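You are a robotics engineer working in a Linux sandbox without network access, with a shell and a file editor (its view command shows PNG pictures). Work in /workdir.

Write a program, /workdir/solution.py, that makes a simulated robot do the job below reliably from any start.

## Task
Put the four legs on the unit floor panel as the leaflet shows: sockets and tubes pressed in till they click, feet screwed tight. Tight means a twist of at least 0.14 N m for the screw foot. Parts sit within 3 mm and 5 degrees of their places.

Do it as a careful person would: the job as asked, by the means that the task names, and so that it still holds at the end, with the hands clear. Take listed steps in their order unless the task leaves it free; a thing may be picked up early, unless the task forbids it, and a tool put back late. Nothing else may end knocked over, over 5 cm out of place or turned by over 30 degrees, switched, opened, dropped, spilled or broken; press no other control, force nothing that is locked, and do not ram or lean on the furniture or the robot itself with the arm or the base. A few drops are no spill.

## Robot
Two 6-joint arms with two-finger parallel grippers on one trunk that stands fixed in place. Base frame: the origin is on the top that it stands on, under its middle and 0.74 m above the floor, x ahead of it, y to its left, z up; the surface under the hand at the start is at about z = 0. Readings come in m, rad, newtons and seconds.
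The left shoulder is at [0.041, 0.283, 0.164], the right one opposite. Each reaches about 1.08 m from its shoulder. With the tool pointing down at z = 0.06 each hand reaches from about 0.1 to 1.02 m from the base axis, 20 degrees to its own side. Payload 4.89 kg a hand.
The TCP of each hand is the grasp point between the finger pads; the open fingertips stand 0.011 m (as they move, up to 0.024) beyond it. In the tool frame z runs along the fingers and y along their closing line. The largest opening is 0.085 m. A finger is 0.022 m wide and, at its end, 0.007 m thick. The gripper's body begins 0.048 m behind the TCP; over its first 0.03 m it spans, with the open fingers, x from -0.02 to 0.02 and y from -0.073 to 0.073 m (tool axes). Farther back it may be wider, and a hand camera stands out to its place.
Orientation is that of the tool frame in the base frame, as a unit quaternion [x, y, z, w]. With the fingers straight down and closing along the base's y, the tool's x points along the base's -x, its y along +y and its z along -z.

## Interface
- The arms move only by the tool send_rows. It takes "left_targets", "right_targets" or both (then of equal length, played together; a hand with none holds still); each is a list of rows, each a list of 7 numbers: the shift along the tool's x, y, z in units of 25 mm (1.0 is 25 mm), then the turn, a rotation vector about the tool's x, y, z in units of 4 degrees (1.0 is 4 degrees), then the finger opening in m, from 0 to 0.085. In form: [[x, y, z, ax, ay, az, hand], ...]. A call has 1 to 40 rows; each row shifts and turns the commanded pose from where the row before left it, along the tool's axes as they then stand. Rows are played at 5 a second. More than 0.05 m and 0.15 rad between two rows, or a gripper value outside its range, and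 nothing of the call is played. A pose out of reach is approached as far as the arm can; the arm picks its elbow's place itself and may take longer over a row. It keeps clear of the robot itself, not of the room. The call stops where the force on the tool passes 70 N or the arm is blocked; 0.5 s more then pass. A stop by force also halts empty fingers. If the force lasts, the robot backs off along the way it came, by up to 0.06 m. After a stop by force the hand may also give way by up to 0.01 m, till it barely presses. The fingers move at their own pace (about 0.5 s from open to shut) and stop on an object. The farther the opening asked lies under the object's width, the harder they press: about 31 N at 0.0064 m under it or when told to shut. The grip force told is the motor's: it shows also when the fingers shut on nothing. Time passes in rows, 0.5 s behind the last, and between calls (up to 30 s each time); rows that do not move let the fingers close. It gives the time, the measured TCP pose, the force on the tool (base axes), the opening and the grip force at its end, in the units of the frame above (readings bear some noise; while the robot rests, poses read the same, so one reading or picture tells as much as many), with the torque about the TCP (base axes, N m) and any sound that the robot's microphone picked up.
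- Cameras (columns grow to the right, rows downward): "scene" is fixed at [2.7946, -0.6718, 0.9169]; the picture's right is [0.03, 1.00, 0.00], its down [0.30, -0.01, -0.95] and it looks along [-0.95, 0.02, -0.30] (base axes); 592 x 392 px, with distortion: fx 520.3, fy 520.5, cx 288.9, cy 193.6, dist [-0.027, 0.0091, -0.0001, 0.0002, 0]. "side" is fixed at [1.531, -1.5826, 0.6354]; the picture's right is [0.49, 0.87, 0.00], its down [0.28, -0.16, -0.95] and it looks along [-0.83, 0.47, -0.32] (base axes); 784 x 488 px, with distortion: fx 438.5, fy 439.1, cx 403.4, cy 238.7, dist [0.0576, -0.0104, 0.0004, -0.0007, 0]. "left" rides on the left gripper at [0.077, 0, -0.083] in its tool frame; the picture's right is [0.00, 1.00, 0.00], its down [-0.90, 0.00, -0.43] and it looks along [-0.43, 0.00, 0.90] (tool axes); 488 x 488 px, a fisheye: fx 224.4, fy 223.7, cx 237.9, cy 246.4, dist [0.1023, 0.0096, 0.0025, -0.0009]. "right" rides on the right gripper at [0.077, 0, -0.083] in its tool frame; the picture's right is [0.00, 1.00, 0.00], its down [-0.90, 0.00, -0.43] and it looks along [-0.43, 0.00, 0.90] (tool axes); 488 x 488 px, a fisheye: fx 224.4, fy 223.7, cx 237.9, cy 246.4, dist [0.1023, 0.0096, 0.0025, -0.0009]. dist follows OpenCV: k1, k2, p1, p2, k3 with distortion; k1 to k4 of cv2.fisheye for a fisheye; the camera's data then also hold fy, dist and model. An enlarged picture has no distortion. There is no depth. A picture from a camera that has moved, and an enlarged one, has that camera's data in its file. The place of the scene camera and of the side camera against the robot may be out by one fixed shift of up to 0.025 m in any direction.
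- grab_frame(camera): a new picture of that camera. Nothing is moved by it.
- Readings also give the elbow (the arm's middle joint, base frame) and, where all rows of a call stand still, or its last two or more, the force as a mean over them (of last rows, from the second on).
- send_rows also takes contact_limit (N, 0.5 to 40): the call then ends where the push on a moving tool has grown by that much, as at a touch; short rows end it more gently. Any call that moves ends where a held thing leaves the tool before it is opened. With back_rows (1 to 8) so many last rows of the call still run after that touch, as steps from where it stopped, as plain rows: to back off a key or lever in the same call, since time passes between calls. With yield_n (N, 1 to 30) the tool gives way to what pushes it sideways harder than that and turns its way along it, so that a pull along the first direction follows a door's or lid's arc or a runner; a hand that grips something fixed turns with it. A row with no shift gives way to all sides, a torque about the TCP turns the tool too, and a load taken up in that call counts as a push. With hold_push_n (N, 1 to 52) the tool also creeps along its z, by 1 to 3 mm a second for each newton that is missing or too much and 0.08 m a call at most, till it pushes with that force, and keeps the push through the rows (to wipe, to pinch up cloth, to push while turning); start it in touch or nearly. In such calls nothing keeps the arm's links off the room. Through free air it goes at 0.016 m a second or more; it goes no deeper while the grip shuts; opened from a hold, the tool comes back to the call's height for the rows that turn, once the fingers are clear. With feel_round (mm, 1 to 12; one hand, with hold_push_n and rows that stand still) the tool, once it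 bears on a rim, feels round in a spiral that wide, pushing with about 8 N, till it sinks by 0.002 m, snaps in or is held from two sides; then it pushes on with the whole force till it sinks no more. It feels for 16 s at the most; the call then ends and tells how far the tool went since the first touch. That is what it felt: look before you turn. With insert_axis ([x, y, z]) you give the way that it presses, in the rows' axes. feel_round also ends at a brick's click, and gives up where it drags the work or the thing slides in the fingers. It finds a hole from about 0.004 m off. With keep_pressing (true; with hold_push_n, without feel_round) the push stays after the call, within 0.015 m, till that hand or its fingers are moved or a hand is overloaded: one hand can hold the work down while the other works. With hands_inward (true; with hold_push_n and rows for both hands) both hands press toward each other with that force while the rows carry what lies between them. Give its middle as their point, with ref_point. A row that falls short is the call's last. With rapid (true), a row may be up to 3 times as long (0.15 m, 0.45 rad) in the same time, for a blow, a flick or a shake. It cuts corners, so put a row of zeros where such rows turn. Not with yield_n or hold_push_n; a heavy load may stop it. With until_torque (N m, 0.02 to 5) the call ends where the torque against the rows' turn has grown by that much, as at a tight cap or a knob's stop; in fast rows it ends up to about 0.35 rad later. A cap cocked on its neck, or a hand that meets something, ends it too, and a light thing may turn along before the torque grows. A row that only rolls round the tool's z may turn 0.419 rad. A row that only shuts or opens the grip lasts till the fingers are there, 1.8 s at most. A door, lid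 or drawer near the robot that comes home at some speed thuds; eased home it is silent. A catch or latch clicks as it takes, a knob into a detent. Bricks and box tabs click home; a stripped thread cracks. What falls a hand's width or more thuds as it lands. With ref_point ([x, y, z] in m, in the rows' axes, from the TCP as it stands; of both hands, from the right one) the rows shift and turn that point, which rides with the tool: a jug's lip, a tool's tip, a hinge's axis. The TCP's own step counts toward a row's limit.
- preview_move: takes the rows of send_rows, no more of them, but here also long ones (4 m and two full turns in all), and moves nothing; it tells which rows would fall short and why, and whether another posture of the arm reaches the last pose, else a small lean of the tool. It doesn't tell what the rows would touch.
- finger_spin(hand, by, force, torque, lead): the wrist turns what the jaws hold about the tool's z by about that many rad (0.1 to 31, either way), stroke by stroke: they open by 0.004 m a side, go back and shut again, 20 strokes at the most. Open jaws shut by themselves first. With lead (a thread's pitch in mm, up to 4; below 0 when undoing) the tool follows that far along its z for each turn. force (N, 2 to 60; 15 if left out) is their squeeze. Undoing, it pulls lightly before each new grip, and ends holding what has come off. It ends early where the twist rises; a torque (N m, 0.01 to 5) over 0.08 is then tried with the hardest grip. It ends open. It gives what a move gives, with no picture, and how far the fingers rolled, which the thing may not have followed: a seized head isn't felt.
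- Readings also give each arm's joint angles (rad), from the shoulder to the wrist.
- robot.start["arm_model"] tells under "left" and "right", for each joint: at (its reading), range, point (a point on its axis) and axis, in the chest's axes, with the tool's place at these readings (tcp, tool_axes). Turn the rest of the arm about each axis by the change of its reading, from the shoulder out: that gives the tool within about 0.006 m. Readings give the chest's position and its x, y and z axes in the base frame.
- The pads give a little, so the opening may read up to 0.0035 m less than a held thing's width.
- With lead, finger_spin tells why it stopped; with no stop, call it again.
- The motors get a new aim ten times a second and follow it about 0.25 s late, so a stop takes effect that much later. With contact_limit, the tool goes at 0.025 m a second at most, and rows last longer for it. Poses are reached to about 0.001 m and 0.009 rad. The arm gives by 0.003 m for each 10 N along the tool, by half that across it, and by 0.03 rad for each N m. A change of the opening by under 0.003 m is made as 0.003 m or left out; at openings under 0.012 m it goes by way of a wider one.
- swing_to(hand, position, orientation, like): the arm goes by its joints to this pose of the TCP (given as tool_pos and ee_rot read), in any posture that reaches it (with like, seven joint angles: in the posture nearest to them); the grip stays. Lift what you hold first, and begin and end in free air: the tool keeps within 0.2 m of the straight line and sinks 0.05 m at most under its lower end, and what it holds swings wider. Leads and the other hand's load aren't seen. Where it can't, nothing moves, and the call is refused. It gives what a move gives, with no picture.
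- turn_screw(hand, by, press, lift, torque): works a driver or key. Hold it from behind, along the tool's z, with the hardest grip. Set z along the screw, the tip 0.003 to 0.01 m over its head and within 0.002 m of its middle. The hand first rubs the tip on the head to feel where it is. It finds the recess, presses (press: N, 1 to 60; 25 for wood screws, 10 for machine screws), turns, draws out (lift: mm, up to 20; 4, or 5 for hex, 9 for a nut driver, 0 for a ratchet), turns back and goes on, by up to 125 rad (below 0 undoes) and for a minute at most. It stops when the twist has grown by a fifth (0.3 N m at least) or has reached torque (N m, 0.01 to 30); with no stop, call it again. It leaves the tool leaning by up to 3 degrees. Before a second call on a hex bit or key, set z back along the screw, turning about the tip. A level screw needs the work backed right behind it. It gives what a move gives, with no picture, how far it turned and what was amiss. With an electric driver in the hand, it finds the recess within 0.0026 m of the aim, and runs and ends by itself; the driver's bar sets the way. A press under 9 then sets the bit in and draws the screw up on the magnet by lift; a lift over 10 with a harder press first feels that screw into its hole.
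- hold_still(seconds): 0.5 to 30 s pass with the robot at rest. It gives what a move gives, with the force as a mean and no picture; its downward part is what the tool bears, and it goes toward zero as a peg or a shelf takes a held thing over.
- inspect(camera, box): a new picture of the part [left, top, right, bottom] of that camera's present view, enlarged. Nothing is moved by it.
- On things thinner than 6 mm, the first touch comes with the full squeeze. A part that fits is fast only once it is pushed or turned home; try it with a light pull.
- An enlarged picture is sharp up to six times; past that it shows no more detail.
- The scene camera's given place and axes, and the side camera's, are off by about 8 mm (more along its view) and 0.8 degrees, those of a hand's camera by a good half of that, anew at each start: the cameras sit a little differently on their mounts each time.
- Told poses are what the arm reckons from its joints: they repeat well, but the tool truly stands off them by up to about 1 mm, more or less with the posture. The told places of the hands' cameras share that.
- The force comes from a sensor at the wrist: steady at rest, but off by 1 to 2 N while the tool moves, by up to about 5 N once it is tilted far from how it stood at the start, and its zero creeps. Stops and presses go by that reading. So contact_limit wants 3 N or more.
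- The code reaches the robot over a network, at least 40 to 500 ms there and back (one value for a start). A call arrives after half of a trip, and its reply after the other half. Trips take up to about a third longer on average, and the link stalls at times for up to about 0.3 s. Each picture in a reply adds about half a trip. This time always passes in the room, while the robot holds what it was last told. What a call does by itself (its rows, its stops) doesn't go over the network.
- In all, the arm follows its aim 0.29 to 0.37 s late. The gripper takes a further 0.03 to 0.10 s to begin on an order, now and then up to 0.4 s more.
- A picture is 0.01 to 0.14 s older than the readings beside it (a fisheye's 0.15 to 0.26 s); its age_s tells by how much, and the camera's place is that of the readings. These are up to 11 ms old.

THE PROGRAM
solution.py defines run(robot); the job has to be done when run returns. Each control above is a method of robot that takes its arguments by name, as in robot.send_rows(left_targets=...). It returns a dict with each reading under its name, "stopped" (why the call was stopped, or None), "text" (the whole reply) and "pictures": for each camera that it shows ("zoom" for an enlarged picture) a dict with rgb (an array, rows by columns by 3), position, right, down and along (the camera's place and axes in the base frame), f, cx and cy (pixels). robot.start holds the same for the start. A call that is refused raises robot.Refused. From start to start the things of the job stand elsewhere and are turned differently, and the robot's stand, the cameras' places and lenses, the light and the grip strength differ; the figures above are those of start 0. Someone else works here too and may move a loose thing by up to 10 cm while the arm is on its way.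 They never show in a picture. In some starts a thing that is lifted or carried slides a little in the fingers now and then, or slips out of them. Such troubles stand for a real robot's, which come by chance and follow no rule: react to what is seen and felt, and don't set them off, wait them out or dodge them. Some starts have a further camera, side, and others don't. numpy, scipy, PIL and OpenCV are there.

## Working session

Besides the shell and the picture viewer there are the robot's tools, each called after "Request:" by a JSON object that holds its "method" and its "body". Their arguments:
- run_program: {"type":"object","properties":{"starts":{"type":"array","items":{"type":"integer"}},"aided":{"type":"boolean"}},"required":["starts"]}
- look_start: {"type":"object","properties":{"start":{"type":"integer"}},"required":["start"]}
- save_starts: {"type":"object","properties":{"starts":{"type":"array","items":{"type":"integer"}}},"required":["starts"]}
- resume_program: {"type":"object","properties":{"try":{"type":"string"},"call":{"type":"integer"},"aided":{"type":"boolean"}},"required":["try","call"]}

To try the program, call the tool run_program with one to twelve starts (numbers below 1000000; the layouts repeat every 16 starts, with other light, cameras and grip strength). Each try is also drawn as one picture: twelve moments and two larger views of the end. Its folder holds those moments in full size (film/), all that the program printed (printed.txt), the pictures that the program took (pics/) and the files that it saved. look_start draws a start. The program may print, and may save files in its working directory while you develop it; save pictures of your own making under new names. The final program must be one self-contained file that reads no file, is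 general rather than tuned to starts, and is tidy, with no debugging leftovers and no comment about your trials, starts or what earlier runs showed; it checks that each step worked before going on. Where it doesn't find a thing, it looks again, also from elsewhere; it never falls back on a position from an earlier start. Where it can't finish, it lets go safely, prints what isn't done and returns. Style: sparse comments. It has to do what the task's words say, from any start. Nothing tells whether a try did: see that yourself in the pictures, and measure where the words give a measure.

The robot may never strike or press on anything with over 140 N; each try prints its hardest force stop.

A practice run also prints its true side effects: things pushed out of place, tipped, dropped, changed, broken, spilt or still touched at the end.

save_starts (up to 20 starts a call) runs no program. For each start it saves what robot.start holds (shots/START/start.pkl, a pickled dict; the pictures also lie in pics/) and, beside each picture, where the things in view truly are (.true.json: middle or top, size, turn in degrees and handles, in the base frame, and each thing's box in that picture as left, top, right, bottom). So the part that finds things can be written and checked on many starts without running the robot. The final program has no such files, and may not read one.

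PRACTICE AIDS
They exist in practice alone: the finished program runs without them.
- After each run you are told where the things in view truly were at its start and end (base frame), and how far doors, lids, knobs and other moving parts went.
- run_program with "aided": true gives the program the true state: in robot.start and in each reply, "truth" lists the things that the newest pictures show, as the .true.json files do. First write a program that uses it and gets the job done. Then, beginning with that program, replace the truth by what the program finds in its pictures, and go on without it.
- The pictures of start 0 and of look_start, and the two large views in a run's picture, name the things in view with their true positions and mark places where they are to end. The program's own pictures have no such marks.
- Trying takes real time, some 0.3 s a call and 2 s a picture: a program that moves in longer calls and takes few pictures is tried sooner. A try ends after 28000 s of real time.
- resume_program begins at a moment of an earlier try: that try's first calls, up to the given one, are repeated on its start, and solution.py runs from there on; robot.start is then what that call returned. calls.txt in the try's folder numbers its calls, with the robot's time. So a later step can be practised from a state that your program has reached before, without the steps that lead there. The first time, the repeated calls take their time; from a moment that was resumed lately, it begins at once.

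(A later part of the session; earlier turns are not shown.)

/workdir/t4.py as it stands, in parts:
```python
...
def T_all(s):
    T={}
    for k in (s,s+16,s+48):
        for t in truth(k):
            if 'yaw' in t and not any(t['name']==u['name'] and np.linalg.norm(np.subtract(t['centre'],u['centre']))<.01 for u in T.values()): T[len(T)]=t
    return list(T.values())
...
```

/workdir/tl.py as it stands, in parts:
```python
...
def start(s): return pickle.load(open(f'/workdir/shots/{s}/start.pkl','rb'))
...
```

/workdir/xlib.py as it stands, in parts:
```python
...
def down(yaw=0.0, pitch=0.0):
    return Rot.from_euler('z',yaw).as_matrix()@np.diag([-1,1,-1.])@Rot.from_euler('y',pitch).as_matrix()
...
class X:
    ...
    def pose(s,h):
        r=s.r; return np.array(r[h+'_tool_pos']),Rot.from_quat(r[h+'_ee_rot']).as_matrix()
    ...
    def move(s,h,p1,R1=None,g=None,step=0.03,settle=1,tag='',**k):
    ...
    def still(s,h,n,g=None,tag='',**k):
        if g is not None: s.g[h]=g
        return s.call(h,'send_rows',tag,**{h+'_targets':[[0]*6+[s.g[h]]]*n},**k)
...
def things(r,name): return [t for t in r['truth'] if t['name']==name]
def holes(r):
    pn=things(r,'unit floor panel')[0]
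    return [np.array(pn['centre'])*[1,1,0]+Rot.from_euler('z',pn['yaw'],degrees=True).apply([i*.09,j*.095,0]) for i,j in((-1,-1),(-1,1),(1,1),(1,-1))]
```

```bash
cd /workdir; cat kin.py tl.py; sed -n 1,200p t4.py
```

```text
import numpy as np
from scipy.spatial.transform import Rotation as Rot
def ik(hand,p,R):
    m=1 if hand=='right' else -1
    M=np.array([1,m,1.])
    z=R[:,2]*M; w=p*M-0.242*z-np.array([0.06,-0.42,0.164])
    r=np.hypot(w[0],w[1])
    if r<0.15: return None
    q1=np.arctan2(w[1],w[0])-np.arcsin(0.134/r)
    d=np.array([np.cos(q1),np.sin(q1),0]);l=np.array([-d[1],d[0],0])
    a=np.cross(z,l)
    a/=np.linalg.norm(a)+1e-9
    w1=w-0.1*a
    u,v=w1@d,w1[2];D=np.hypot(u,v)
    if D>0.815: return None
    q2=np.arctan2(u,v)-np.arccos((0.425**2+D*D-0.392**2)/(2*0.425*D))
    B=np.array([0.06,-0.42,0.164]);e=0.425*(np.sin(q2)*d+[0,0,np.cos(q2)])
    pts=[B+0.138*l,B+0.138*l+e,B+0.007*l+e,B+w1-0.127*l,B+w1,B+w,p*M-0.05*z]
    return q1,q2,np.array(pts)*M
RAD=[0.055,0.058,0.04,0.042,0.042,0.045]
def leafpts(t):
    a=np.radians(t['yaw']);u=np.array([np.cos(a),np.sin(a),0]);n=np.array([np.sin(a),-np.cos(a),0])
    c=np.array(t['centre'])*[1,1,0]
    return np.array([c+u*s+n*(0.0965-0.1345*h)+[0,0,0.265*h] for s in np.linspace(-.21,.21,43) for h in np.linspace(0,1,12)])
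def clear(pts,L):
    out=[]
    for a,b,r in zip(pts[:-1],pts[1:],RAD):
        t=np.clip((L-a)@(b-a)/((b-a)@(b-a)),0,1)
        out.append(np.linalg.norm(L-a-t[:,None]*(b-a),axis=1).min()-r)
    return min(out)
def lean(az,t):
    return Rot.from_euler('z',az).as_matrix()@Rot.from_euler('y',-t).as_matrix()@np.diag([-1,1,-1.])
import pickle,json,glob,numpy as np,cv2
from PIL import Image
def truth(s):
    T={}
    for f in glob.glob(f'/workdir/shots/{s}/pics/*.true.json'):
        for t in json.load(open(f))['things']:
            T[(t['name'],tuple(t['centre']))]=t
    return list(T.values())
def start(s): return pickle.load(open(f'/workdir/shots/{s}/start.pkl','rb'))
def load(f):
    f=f.replace('.png','').replace('.json','')
    d=json.load(open(f+'.json'))
    for k in ('position','right','down','along','dist'):
        if k in d: d[k]=np.array(d[k],float)
    d['rgb']=np.array(Image.open(f+'.png').convert('RGB'))
    return d
def project(c,P):
    P=np.asarray(P,float)-c['position']
    x,y,z=P@c['right'],P@c['down'],P@c['along']
    fy=c.get('fy',c['f'])
    if c.get('model')=='fisheye':
        r=np.hypot(x,y)+1e-12;th=np.arctan2(r,z);k=c['dist'];t2=th*th
        s=th*(1+t2*(k[0]+t2*(k[1]+t2*(k[2]+t2*k[3]))))/r
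        return np.stack([c['f']*x*s+c['cx'],fy*y*s+c['cy']],-1)
    x=x/z;y=y/z
    if c.get('model')=='radial':
        k=c['dist'];r2=x*x+y*y;s=1+k[0]*r2+k[1]*r2*r2
        x,y=x*s+2*k[2]*x*y+k[3]*(r2+2*x*x),y*s+k[2]*(r2+2*y*y)+2*k[3]*x*y
    return np.stack([c['f']*x+c['cx'],fy*y+c['cy']],-1)
from tl import *
from kin import *
import itertools
def T_all(s):
    T={}
    for k in (s,s+16,s+48):
        for t in truth(k):
            if 'yaw' in t and not any(t['name']==u['name'] and np.linalg.norm(np.subtract(t['centre'],u['centre']))<.01 for u in T.values()): T[len(T)]=t
    return list(T.values())
def rectpts(t,n=14):
    a=np.radians(t['yaw']);sx,sy=t['size'][0]/2,t['size'][1]/2
    q=np.array([[sx,sy],[sx,-sy],[-sx,-sy],[-sx,sy],[sx,sy]]);q=np.concatenate([np.linspace(q[i],q[i+1],n) for i in range(4)])
    return q@np.array([[np.cos(a),np.sin(a)],[-np.sin(a),np.cos(a)]])+t['centre'][:2]
def sheet_dist(P,c,a):
    u=np.array([np.cos(a),np.sin(a),0]);n=np.array([np.sin(a),-np.cos(a),0])
    o=np.array([c[0],c[1],0])+0.0965*n;v=(-0.1345*n+[0,0,.265])/0.2972
    D=P-o;s=np.clip(D@u,-.21,.21);h=np.clip(D@v,0,.2972)
    return np.linalg.norm(D-s[:,None]*u-h[:,None]*v,axis=1)
def foot_dist(P,c,a):
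    D=P-c;x=np.abs(D@[np.cos(a),np.sin(a)])-.21;y=np.abs(D@[np.sin(a),-np.cos(a)])-.0965
    return np.where((x<0)&(y<0),np.maximum(x,y),np.hypot(np.maximum(x,0),np.maximum(y,0)))
if __name__=='__main__':
  for s in range(16):
    T=T_all(s);lf=[t for t in T if 'leaf' in t['name']][0]
    items=[(t['name'][4:8],np.array(t['centre'][:2]+[{'leg socket':0.047,'leg tube':0.095,'screw foot':0.055}[t['name']]])) for t in T if t['name'][:3] in('leg','scr')]
    pn=[t for t in T if 'panel' in t['name']][0];a=np.radians(pn['yaw'])
    for i in(-1,1):
        for j in (-1,1): items.append(('hole',np.array(pn['centre'])+[0,0,0.035]+Rot.from_euler('z',a).apply([i*.092,j*.101,0])))
    P=[];R=[];nr=0
    for n,p in items:
        kl=ik('left',p,lean(0,0));kr=ik('right',p,lean(0,0))
        k=kl if (kl and n not in('hole',) and np.hypot(p[0]-.06,p[1]-.42)<0.86) else kr or kl
        nr+=k is kr
        for a_,b_,r in zip(k[2][:-1],k[2][1:],RAD):
            P.append(np.linspace(a_,b_,15));R+=[r]*15
    P=np.concatenate(P);R=np.array(R);m=P[:,2]<0.36;P=P[m];R=R[m]
    O=np.concatenate([rectpts(t) for t in T if 'panel' in t['name'] or 'board' in t['name']])
    c0=np.array(lf['centre'][:2]);a0=np.radians(lf['yaw'])
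    res=[]
    for dx in np.arange(-.16,.161,.01):
      for dy in np.arange(-.16,.161,.01):
        for da in np.radians(np.arange(-45,46,5)):
            c=c0+[dx,dy];cost=np.hypot(dx,dy)+.15*abs(da)
            if cost>.2: continue
            f=min(foot_dist(O,c,a0+da).min(),foot_dist(np.array([[.06,-.42],[-0.05,0]]),c,a0+da).min()-.08)
            if f<0.015: continue
            res.append((cost,(sheet_dist(P,c,a0+da)-R).min(),dx,dy,np.degrees(da),f))
    res=np.array(sorted(res))
    print(s,nr,'now %.3f'%(sheet_dist(P,c0,a0)-R).min(),'gap %.3f'%foot_dist(O,c0,a0).min(),*[res[res[:,1]>m][:1,1:].round(3) for m in(0.005,0.02,0.035)])
```

```bash
cd /workdir; python3 -c "
from tl import *
s=start(0)
import pprint
m=s['arm_model']
print(m.keys())
for h in ('right',):
    for k,v in m[h].items():
        if isinstance(v,list) and isinstance(v[0],dict):
            for j in v: print(j)
        else: print(k,v)
"; python3 t4.py 2>&1 | head -0; python3 - <<'E'
import sys; sys.path.insert(0,'/workdir')
from t4 import *
for s in range(16):
    T=T_all(s)
    print(s,[(t['name'][5:].replace('floor ',''),t['centre'][:2],t['yaw']) for t in T if t['name'].startswith('unit')])
E
```

```text
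dict_keys(['left', 'right'])
at [0.20071, 0.03264, 0.0, 1.5612, 1.59418, 1.57045, 0.20124]
range [[-2.96706, 2.96706], [-1.65806, 1.95477], [0.0, 0.0], [0.03491, 2.86234], [-1.15192, 4.76475], [-2.96706, 2.96706], [-3.05433, 3.05433]]
point [[0.06, -0.42, 0.0], [0.0325, -0.2848, 0.0], [0.0325, -0.2848, 0.0], [0.0722, -0.4104, 0.4248], [0.4562, -0.3322, 0.4158], [0.4309, -0.2078, 0.4158], [0.5289, -0.1878, 0.3158]]
axis [[0.0, 0.0, 1.0], [-0.1994, 0.9799, 0.0], [0.0, 0.0, 0.0], [-0.1994, 0.9799, 0.0], [0.1994, -0.9799, 0.0], [-0.9799, -0.1994, -0.0003], [0.0002, 0.0005, -1.0]]
slides [False, False, False, False, False, False, False]
tcp [0.5289, -0.1877, 0.1738]
tool_axes [[-1.0, 0.0005, -0.0002], [0.0005, 1.0, 0.0005], [0.0002, 0.0005, -1.0]]
0 [('panel', [0.522, -0.13], 129.0), ('leaflet', [0.298, -0.334], 142.0), ('parts board', [0.329, 0.095], 135.0), ('parts board', [0.784, -0.364], 126.0)]
1 [('panel', [0.496, -0.081], 130.0), ('leaflet', [0.315, -0.345], 122.0), ('parts board', [0.756, -0.253], 133.0), ('parts board', [0.329, 0.166], 135.0)]
2 [('panel', [0.502, -0.163], 147.0), ('leaflet', [0.332, -0.453], 133.0), ('parts board', [0.329, 0.095], 135.0), ('parts board', [0.771, -0.337], 132.0)]
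3 [('panel', [0.512, -0.099], 137.0), ('leaflet', [0.301, -0.331], 120.0), ('parts board', [0.768, -0.263], 137.0), ('parts board', [0.329, 0.166], 135.0)]
4 [('panel', [0.55, -0.032], 133.0), ('leaflet', [0.297, -0.318], 120.0), ('parts board', [0.778, -0.271], 133.0), ('parts board', [0.325, 0.173], 133.0)]
5 [('panel', [0.508, -0.095], 140.0), ('parts board', [0.329, 0.166], 135.0), ('leaflet', [0.306, -0.366], 121.0), ('parts board', [0.768, -0.272], 135.0)]
6 [('panel', [0.518, -0.094], 136.0), ('leaflet', [0.295, -0.324], 124.0), ('parts board', [0.779, -0.277], 132.0), ('parts board', [0.345, 0.158], 139.0)]
7 [('panel', [0.559, -0.057], 139.0), ('leaflet', [0.289, -0.32], 126.0), ('parts board', [0.763, -0.262], 138.0), ('parts board', [0.329, 0.166], 135.0)]
8 [('panel', [0.543, -0.056], 134.0), ('leaflet', [0.254, -0.283], 140.0), ('parts board', [0.348, 0.151], 133.0)]
9 [('panel', [0.521, 0.14], 140.0), ('parts board', [0.331, 0.383], 131.0), ('leaflet', [0.29, -0.118], 152.0), ('parts board', [0.788, -0.082], 129.0)]
10 [('panel', [0.56, 0.16], 135.0), ('parts board', [0.329, 0.378], 135.0), ('leaflet', [0.328, -0.1], 150.0)]
11 [('panel', [0.759, -0.231], 81.0), ('parts board', [0.81, 0.071], 87.0), ('leaflet', [0.402, -0.28], 100.0)]
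12 [('panel', [0.507, -0.05], 137.0), ('leaflet', [0.263, -0.3], 140.0), ('parts board', [0.318, 0.188], 136.0)]
13 [('panel', [0.513, 0.179], 134.0), ('leaflet', [0.302, -0.075], 140.0)]
14 [('panel', [0.55, -0.099], 126.0), ('leaflet', [0.286, -0.357], 121.0), ('parts board', [0.769, -0.339], 134.0), ('parts board', [0.325, 0.104], 138.0)]
15 [('panel', [0.532, 0.145], 140.0), ('parts board', [0.324, 0.392], 135.0), ('leaflet', [0.351, -0.135], 153.0), ('parts board', [0.759, -0.045], 139.0)]
```

View /workdir/start0/pics/000_side.png

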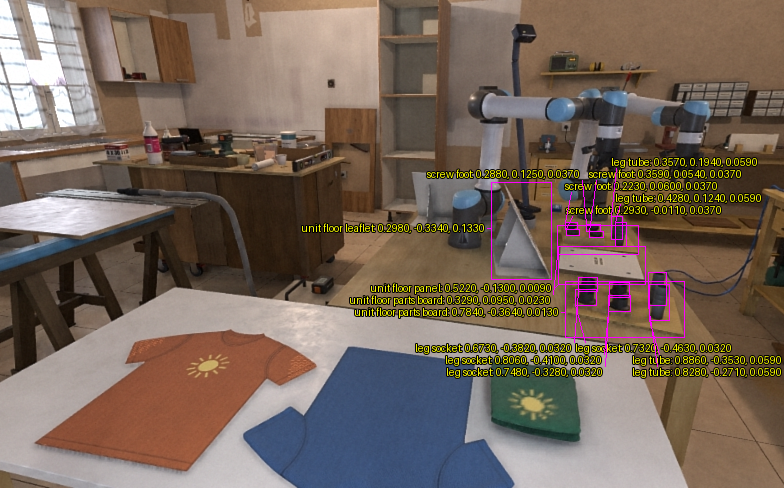

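```bash
cd /workdir; ls runs/010_start45/pics | grep png | head -30; python3 mont.py v/a.jpg 4 488 runs/010_start45/pics/00{1,2}_left.png runs/010_start61/pics/00{9,2}_left.png runs/010_start63/pics/01{0,8}_left.png runs/010_start31/pics/01{3,7}_left.png runs/010_start47/pics/0{01,12,17,18}_left.png; cat mont.py
```

```text
000_left.png
000_right.png
000_scene.png
000_side.png
010_left.png
019_left.png
031_left.png
040_left.png
052_left.png
061_left.png
073_left.png
082_left.png
093_left.png
100_left.png
111_left.png
118_left.png
130_left.png
137_left.png
147_left.png
154_left.png
164_left.png
171_left.png
180_left.png
187_left.png
196_left.png
202_left.png
import sys
from PIL import Image
def mont(files,out,cols=3,size=None):
    ims=[Image.open(f).convert('RGB') for f in files]
    if size: ims=[i.resize((size,int(size*i.height/i.width)),Image.LANCZOS) for i in ims]
    w=max(i.width for i in ims);h=max(i.height for i in ims)
    rows=(len(ims)+cols-1)//cols
    m=Image.new('RGB',(w*cols,h*rows))
    for k,i in enumerate(ims): m.paste(i,(w*(k%cols),h*(k//cols)))
    m.save(out,quality=90)
if __name__=='__main__':
    mont(sys.argv[4:],sys.argv[1],int(sys.argv[2]),int(sys.argv[3]) or None)Traceback (most recent call last):
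  File "/workdir/mont.py", line 12, in <module>
    mont(sys.argv[4:],sys.argv[1],int(sys.argv[2]),int(sys.argv[3]) or None)
    ~~~~^^^^^^^^^^^^^^^^^^^^^^^^^^^^^^^^^^^^^^^^^^^^^^^^^^^^^^^^^^^^^^^^^^^^
  File "/workdir/mont.py", line 4, in mont
    ims=[Image.open(f).convert('RGB') for f in files]
         ~~~~~~~~~~^^^
    fp = builtins.open(filename, "rb")
FileNotFoundError: [Errno 2] No such file or directory: 'runs/010_start45/pics/001_left.png'
```

```bash
cd /workdir; f(){ ls runs/010_start$1/pics/*_left.png | sed -n "$2p"; }; python3 mont.py v/a.jpg 4 488 $(f 45 2) $(f 45 3) $(f 61 10) $(f 61 11) $(f 63 12) $(f 63 13) $(f 31 18) $(f 31 19) $(f 47 4) $(f 47 9) $(f 79 20) $(f 15 21)
```

```text
(no output)
```

View /workdir/v/a.jpg

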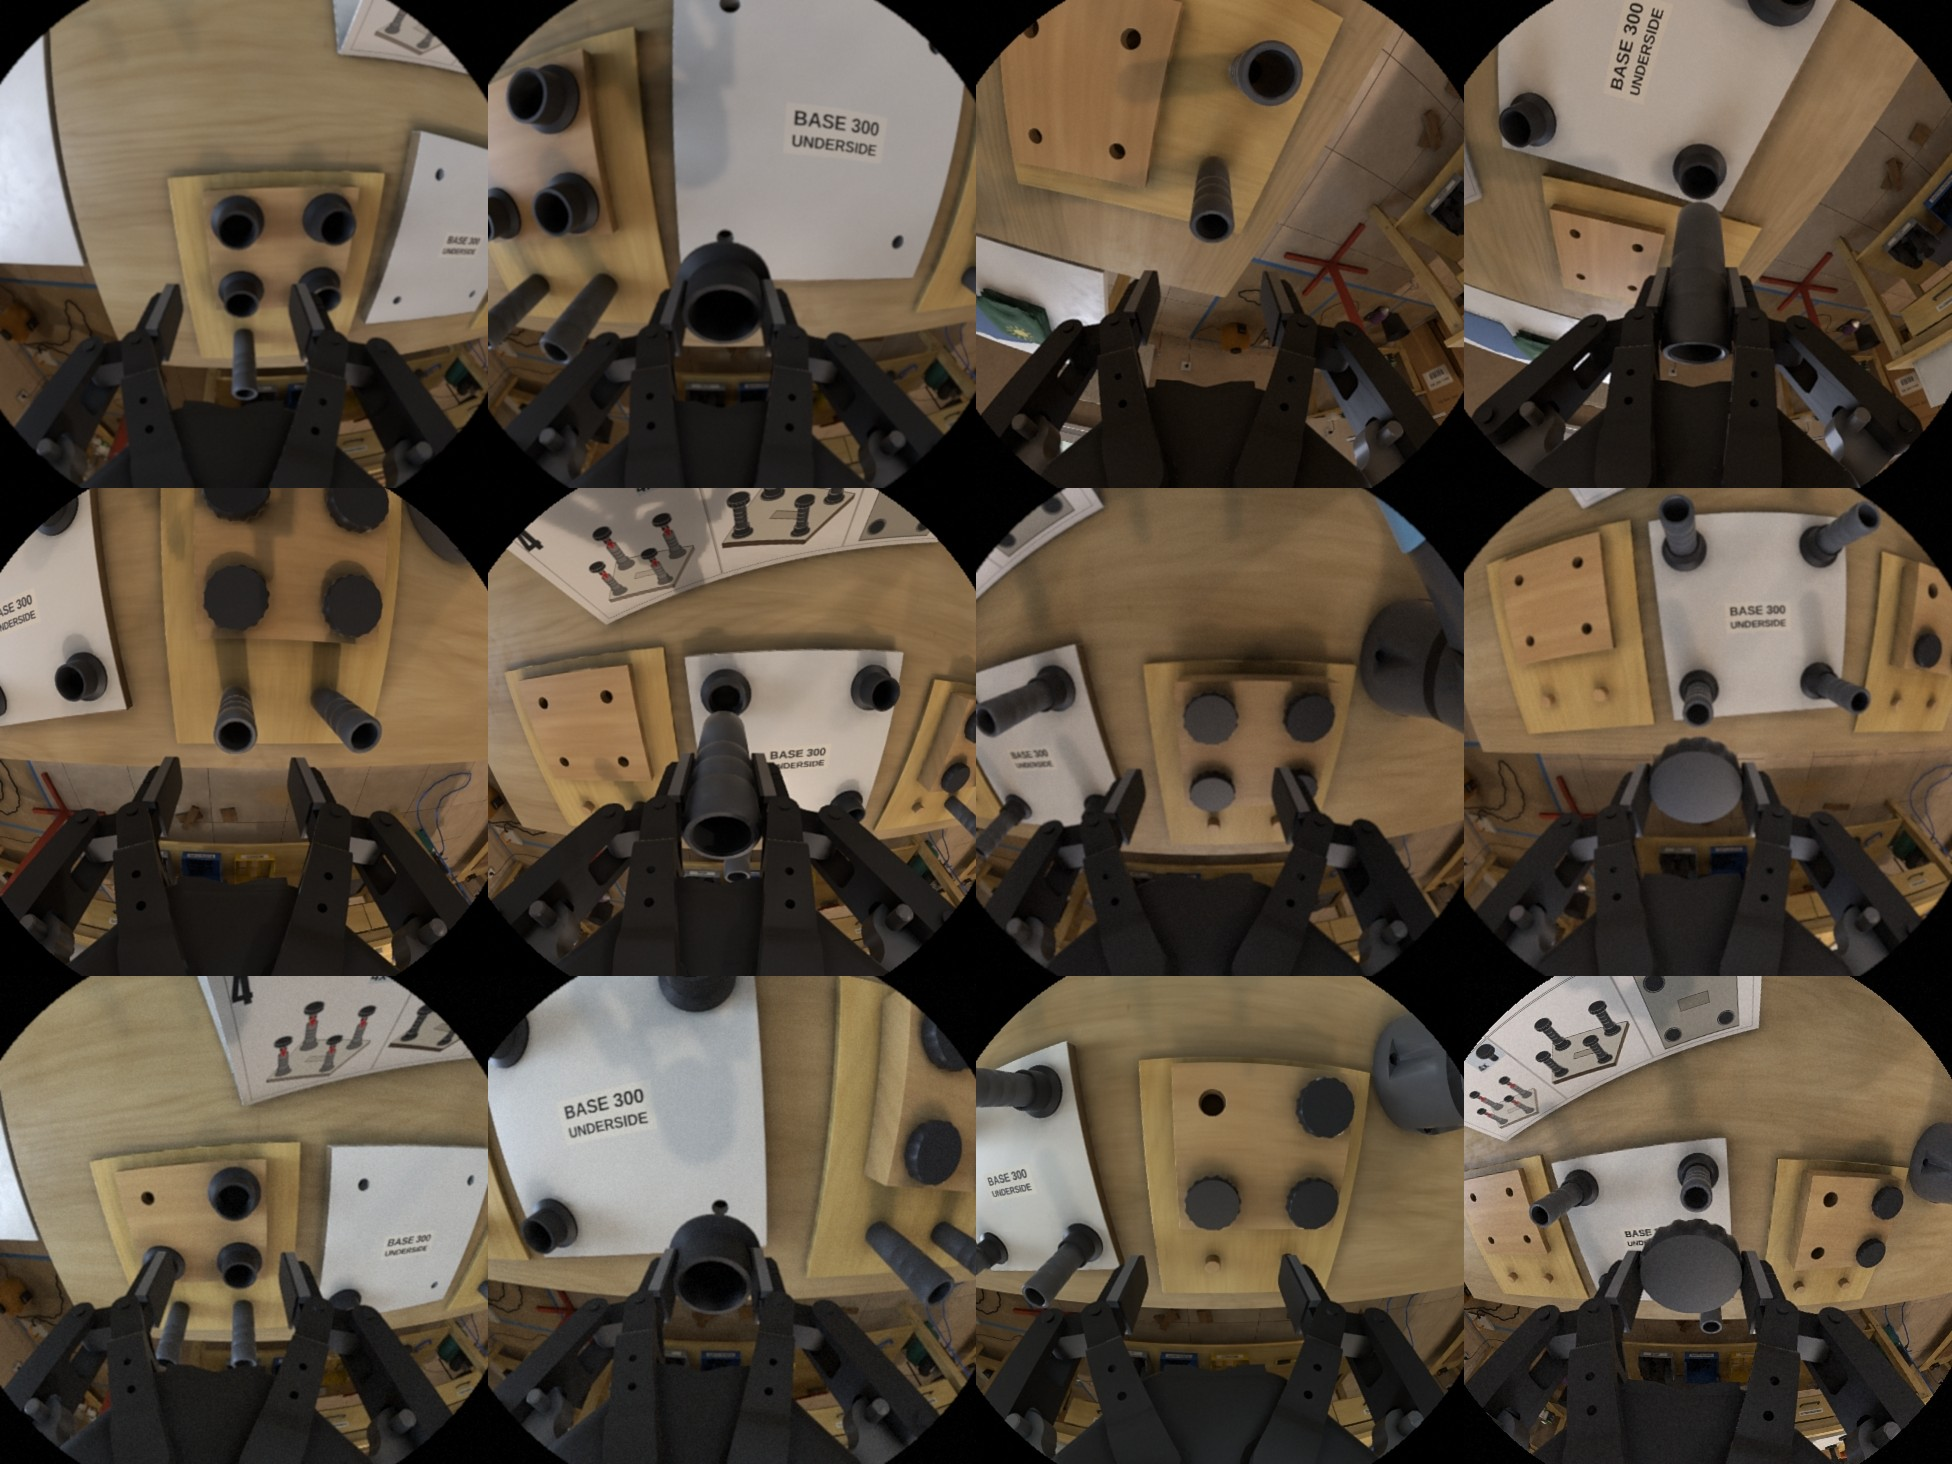

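```bash
cd /workdir; ls shots/0/pics; python3 mont.py v/a.jpg 8 244 $(for s in $(seq 0 31); do ls shots/$s/pics/*left.png; done)
```

```text
000_left.json
000_left.png
000_left.true.json
000_right.json
000_right.png
000_right.true.json
000_scene.json
000_scene.png
000_scene.true.json
000_side.json
000_side.png
000_side.true.json
```

View /workdir/v/a.jpg

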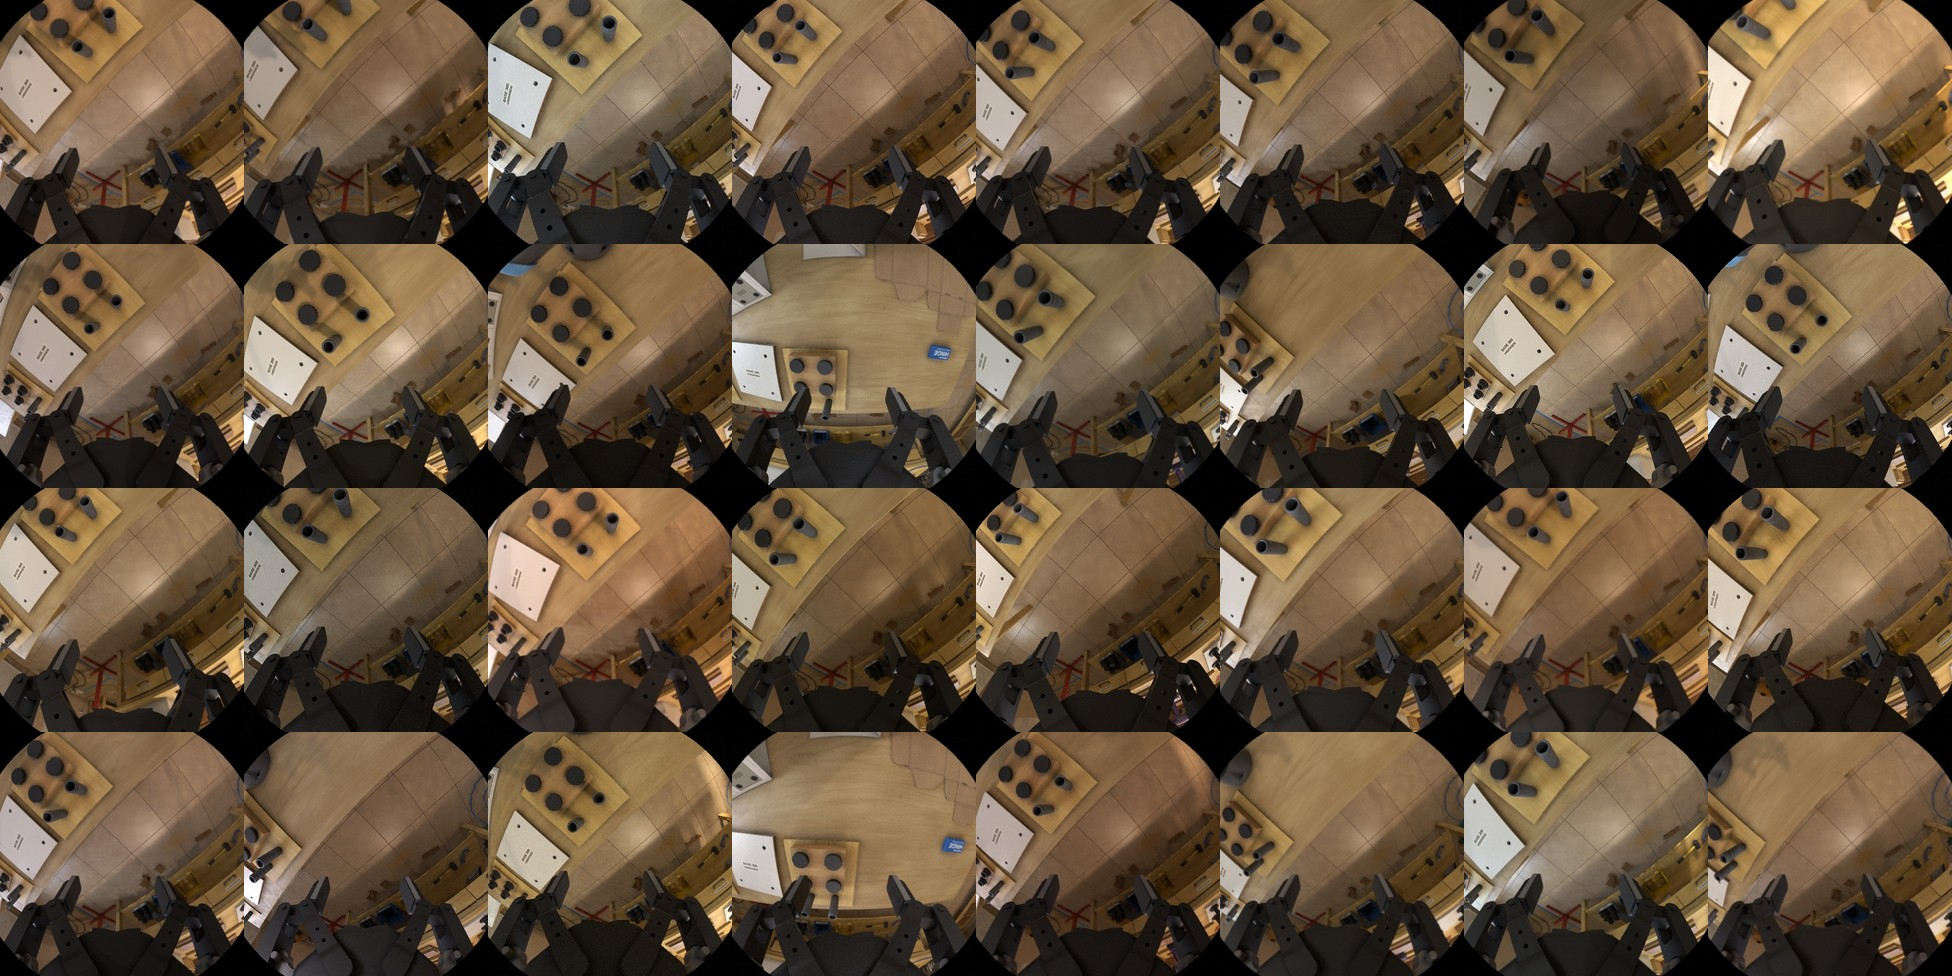

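```bash
cd /workdir; cat > e4.py <<'E'
def run(robot):
    x=X(robot);r=robot.start;Z=np.array([0,0,1.])
    full=x.show
    def show(h,tag):
        if '!' in tag: full(h,tag)
    x.show=show
    park={'left':[0.35,0.68,0.4],'right':[0.4,-0.55,0.4]}
    h='right'
    x.move(h,x.pose(h)[0]*[1,1,0]+0.4*Z);x.move(h,park[h])
    pv=robot.preview_move(right_targets=[[0,0,4,0,0,0,0.08],[-30,0,0,0,0,0,0.08]])
    print({k:v for k,v in pv.items() if k not in('truth','pictures')})
    pv=robot.preview_move(right_targets=[[0,0,1,0,0,0,0.08]])
    print({k:v for k,v in pv.items() if k not in('truth','pictures')})
    h='left'
    parts={n:[np.array(t['centre'])*[1,1,0] for t in things(r,n)] for n in('leg socket','leg tube','screw foot')}
    offs=[(0,0),(0.002,0.001),(-0.002,0.0025),(0.001,-0.004)]
    for name,zg,op,zin in(('leg socket',0.053,0.062,0.06),('leg tube',0.083,0.06,0.125),('screw foot',0.068,0.075,0.19)):
        for k,P in enumerate(parts[name]):
            if np.hypot(P[0]-.06,P[1]-.42)<0.235: continue
            R=down(np.radians(45))
            if np.hypot(P[0]-.06,P[1]-.42)>0.86: R=down(np.radians(-25),-0.3)
            x.move(h,x.pose(h)[0]*[1,1,0]+0.25*Z,g=op)
            x.move(h,P+0.17*Z,R)
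            rr=robot.grab_frame(camera=h)
            t=min(things(rr,name),key=lambda t:np.linalg.norm(t['centre'][:2]-P[:2]))
            P=np.array(t['centre'])*[1,1,0];x.move(h,P+(zg+.04)*Z,R)
            x.move(h,P+zg*Z,R,step=0.01)
            x.still(h,2,g=0.0)
            off=(x.pose(h)[0]-P)*[1,1,0]
            x.move(h,P+0.24*Z,R,step=0.02)
            hole=holes(r)[k]
            x.move(h,hole+.24*Z,R)
            x.move(h,hole+(zin+.04)*Z,R)
            rr=robot.grab_frame(camera=h)
            p=x.pose(h)[0];t=min(things(rr,name),key=lambda t:np.linalg.norm(t['centre']-p))
            off=(p-t['centre'])*[1,1,0]
            hole=holes(rr)[k] if things(rr,'unit floor panel') else hole
            x.move(h,hole+off+[*offs[k],0]+(zin+.006)*Z,R)
            print(name,k,'err',np.round((x.pose(h)[0]-off-hole)[:2]*1000,1),'t',x.r['time_s'],[t['centre'] for t in things(rr,'unit floor panel')])
            ax=list(R.T@-Z)
            x.still(h,5,hold_push_n=22 if name!='screw foot' else 6,feel_round=5,insert_axis=ax,tag='!')
            x.still(h,2,g=op)
            x.move(h,x.pose(h)[0]*[1,1,0]+0.25*Z)
    x.move(h,park[h],down())
    print('.'*2600)
E
cat xlib.py e4.py > solution.py
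```

```text
(no output)
```

Request:
{"method": "run_program", "body": {"starts": [29], "aided": true}}

```text
start 29: the program ran to its end; ended at 379 s after 159 calls; force stops 0; side effects: none; picture: runs/011_start29/film.png
truly, at the start (base frame, m): unit floor panel middle [0.513, 0.179, 0.009], turned 134.0 degrees; leg socket middle [0.728, -0.082, 0.032], turned 138.0 degrees; leg tube middle [0.856, 0.058, 0.059], turned 138.0 degrees; screw foot middle [0.305, 0.331, 0.037], turned 134.0 degrees; leg socket middle [0.654, -0.015, 0.032], turned 138.0 degrees; leg tube middle [0.441, 0.464, 0.059], turned 134.0 degrees; screw foot middle [0.236, 0.403, 0.037], turned 134.0 degrees; leg socket middle [0.79, -0.014, 0.032], turned 138.0 degrees; leg tube middle [0.782, 0.126, 0.059], turned 138.0 degrees; screw foot middle [0.371, 0.395, 0.037], turned 134.0 degrees; leg socket middle [0.716, 0.053, 0.032], turned 138.0 degrees; leg tube middle [0.372, 0.535, 0.059], turned 134.0 degrees; screw foot middle [0.301, 0.467, 0.037], turned 134.0 degrees; unit floor leaflet middle [0.302, -0.075, 0.133], turned 140.0 degrees
truly, at the end (base frame, m): unit floor panel middle [0.512, 0.18, 0.009], turned 130.0 degrees; leg socket middle [0.641, 0.171, 0.028], turned 133.0 degrees; leg tube middle [0.641, 0.172, 0.075], turned 136.0 degrees; screw foot middle [0.642, 0.172, 0.128], turned 133.0 degrees; leg socket middle [0.496, 0.049, 0.027], turned 135.0 degrees; leg tube middle [0.496, 0.049, 0.074], turned 132.0 degrees; screw foot middle [0.236, 0.403, 0.037], turned 134.0 degrees; leg socket middle [0.38, 0.187, 0.027], turned 135.0 degrees; leg tube middle [0.38, 0.187, 0.074], turned 137.0 degrees; screw foot middle [0.38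, 0.187, 0.128], turned 135.0 degrees; leg socket middle [0.525, 0.309, 0.027], turned 135.0 degrees; leg tube middle [0.669, 0.279, 0.025], turned 148.0 degrees; screw foot middle [0.528, 0.306, 0.048], turned 135.0 degrees
...............................................................................................................................................................................................................................................................................................................................................................................................................................................................................................................................................................................................................................................................................................................................................................................................................................................................................................................................................................................................................................................................................................................................................................................................................................................................................................................................................................................................................................................................................................................................................................................................................................................................................................................................................................................................................................................................................................................................................................................................................................................................................................................................................................................................................................................................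....................................................................................................................................................................................................................................................................................................................................
```

```bash
cd /workdir; grep -v '^\.\.\.' runs/011_start29/printed.txt | cut -c1-900
```

```text
{'stopped': None, 'text': 'right hand would fall short: row 2 (row 2: joint 3 at its end (1 is at the shoulder); short by 0.265 m and 0.0 rad; no clear posture reaches the last pose from here)', 'right hand would fall short': 'row 2 (row 2: joint 3 at its end (1 is at the shoulder); short by 0.265 m and 0.0 rad; no clear posture reaches the last pose from here)'}
{'stopped': None, 'text': 'every row is in reach', 'every row is in reach': ''}
leg socket 0 err [-0.2 -0.4] t 26.1 [[0.513, 0.179, 0.009]]
send_rows ! t=44.6 p=[0.6391, 0.1792, 0.0495] z=[ 0.0045 -0.0003] F=[4.3, -4.4, 7.5] T=[0.02, -0.12, 0.02] w=0.042 g=26.4 q7=0.97 stop=None ['the left tool went since the first touch: [-0.0055, -0.0016, 0.0]']
leg socket 1 err [2.  1.4] t 65.5 [[0.509, 0.18, 0.009]]
send_rows ! t=71.0 p=[0.5004, 0.0488, 0.0482] z=[-0.0066 -0.0049] F=[-0.3, -1.1, 1.9] T=[0.04, -0.02, 0.0] w=0.042 g=26.4 q7=1.246 stop=stopped in row 5 (left hand): it sank and bears again, or is held from two sides; the commanded pose is now the measured one ['the left tool went since the first touch: [-0.0018, -0.0021, -0.0125]', 'heard: snap']
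leg socket 2 err [-1.9  2.8] t 93.9 [[0.509, 0.18, 0.009]]
send_rows ! t=101.4 p=[0.3772, 0.1807, 0.0479] z=[-0.0003 -0.0045] F=[-0.3, -0.5, 1.4] T=[0.06, -0.03, 0.01] w=0.042 g=27.1 q7=1.086 stop=stopped in row 5 (left hand): it sank and bears again, or is held from two sides; the commanded pose is now the measured one ['the left tool went since the first touch: [0.0011, -0.0031, -0.0123]', 'heard: snap']
leg socket 3 err [ 0.7 -4. ] t 123.3 [[0.509, 0.18, 0.009]]
send_rows ! t=129.0 p=[0.5157, 0.3098, 0.0484] z=[-0.0026  0.0011] F=[-0.4, 0.3, 1.3] T=[-0.03, -0.07, -0.02] w=0.042 g=26.5 q7=0.735 stop=stopped in row 5 (left hand): it sank and bears again, or is held from two sides; the commanded pose is now the measured one ['the left tool went since the first touch: [-0.0015, 0.003, -0.0123]', 'heard: snap']
leg tube 0 err [-0.5 -0.3] t 150.2 [[0.509, 0.18, 0.009]]
send_rows ! t=169.2 p=[0.6344, 0.1785, 0.1004] z=[ 0.2739 -0.1421] F=[1.5, -5.5, 6.8] T=[-0.42, -0.31, -0.01] w=0.0319 g=26.5 q7=-0.281 stop=None ['the left tool went since the first touch: [-0.0055, -0.0002, 0.0001]']
leg tube 1 err [2.1 1. ] t 191.8 [[0.51, 0.178, 0.009]]
send_rows ! t=198.2 p=[0.4991, 0.0477, 0.0979] z=[-0.0114 -0.0091] F=[-0.7, -0.2, 1.3] T=[0.01, 0.03, -0.01] w=0.0319 g=26.5 q7=1.253 stop=stopped in row 5 (left hand): it sank and bears again, or is held from two sides; the commanded pose is now the measured one ['the left tool went since the first touch: [-0.003, -0.0009, -0.0246]', 'heard: snap']
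leg tube 2 err [-2.1  2.5] t 220.1 [[0.509, 0.178, 0.009]]
send_rows ! t=231.5 p=[0.3746, 0.1847, 0.098] z=[ 0.0034 -0.0029] F=[0.2, -0.3, 1.2] T=[0.1, -0.05, -0.07] w=0.0319 g=26.2 q7=1.072 stop=stopped in row 5 (left hand): it sank and bears again, or is held from two sides; the commanded pose is now the measured one ['the left tool went since the first touch: [-0.0014, 0.0003, -0.025]', 'heard: snap']
leg tube 3 err [ 0.1 -4.3] t 251.6 [[0.506, 0.18, 0.009]]
send_rows ! t=269.5 p=[0.5148, 0.3067, 0.1219] z=[ 0.0059 -0.0192] F=[2.0, -6.6, 7.3] T=[-0.32, -0.21, -0.01] w=0.0319 g=26.8 q7=0.74 stop=None ['the left tool went since the first touch: [-0.0047, 0.0004, -0.0005]']
screw foot 0 err [0.1 0.5] t 290.6 [[0.508, 0.174, 0.009]]
send_rows ! t=310.9 p=[0.6422, 0.1713, 0.1595] z=[-0.0011 -0.0026] F=[-7.1, 2.2, 8.0] T=[-0.08, -0.04, -0.01] w=0.054 g=26.4 q7=0.969 stop=None ['the left tool went since the first touch: [0.0042, 0.0046, -0.0003]']
screw foot 2 err [-2.5  2.3] t 331.5 [[0.512, 0.179, 0.009]]
send_rows ! t=338.9 p=[0.38, 0.1867, 0.1603] z=[ 0.0046 -0.0111] F=[-0.2, 0.5, 1.0] T=[-0.09, -0.05, -0.01] w=0.054 g=26.9 q7=1.068 stop=stopped in row 5 (left hand): it sank and bears again, or is held from two sides; the commanded pose is now the measured one ['the left tool went since the first touch: [0.0005, -0.0025, -0.0197]']
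screw foot 3 err [ 1.4 -4.1] t 358.8 [[0.512, 0.18, 0.009]]
send_rows ! t=371.5 p=[0.5276, 0.3058, 0.1164] z=[-0.0008  0.0018] F=[-0.2, -0.2, -0.1] T=[0.02, -0.03, -0.03] w=0.054 g=27.0 q7=0.744 stop=None []
```

View /workdir/runs/011_start29/film.png

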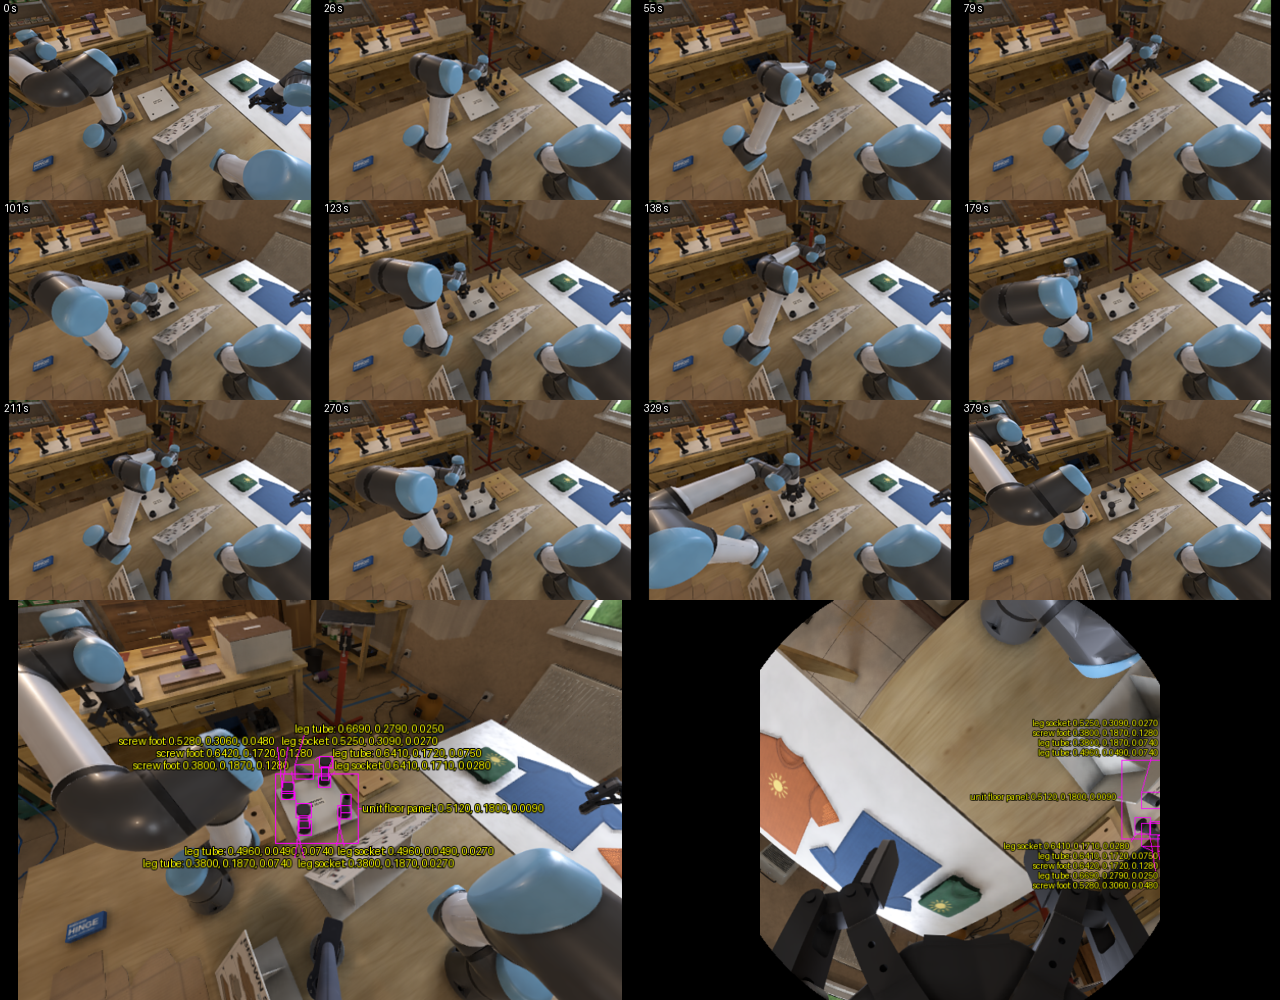

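```bash
cd /workdir; ls runs/002_start11/pics | grep png; python3 - <<'E'
from tl import *
for s in (11,27,59):
    for c in ('scene','side'):
        p=start(s)['pictures'].get(c)
        if p: print(s,c,p['position'],p['rgb'].shape)
E
python3 mont.py v/a.jpg 3 650 shots/11/pics/000_scene.png shots/27/pics/000_scene.png shots/59/pics/000_scene.png shots/11/pics/000_right.png shots/27/pics/000_left.png shots/59/pics/000_left.png
```

```text
000_left.png
000_right.png
000_scene.png
000_side.png
11 scene [-0.0643 -0.0407  0.8385] (392, 592, 3)
11 side [ 0.8863 -2.0854  0.5699] (488, 784, 3)
27 scene [-0.0551 -0.0232  0.8435] (392, 592, 3)
27 side [ 1.1953 -1.765   0.7769] (488, 784, 3)
59 scene [1.2171 2.5042 0.6863] (392, 592, 3)
59 side [ 0.6219 -1.8208  0.4908] (488, 784, 3)
```

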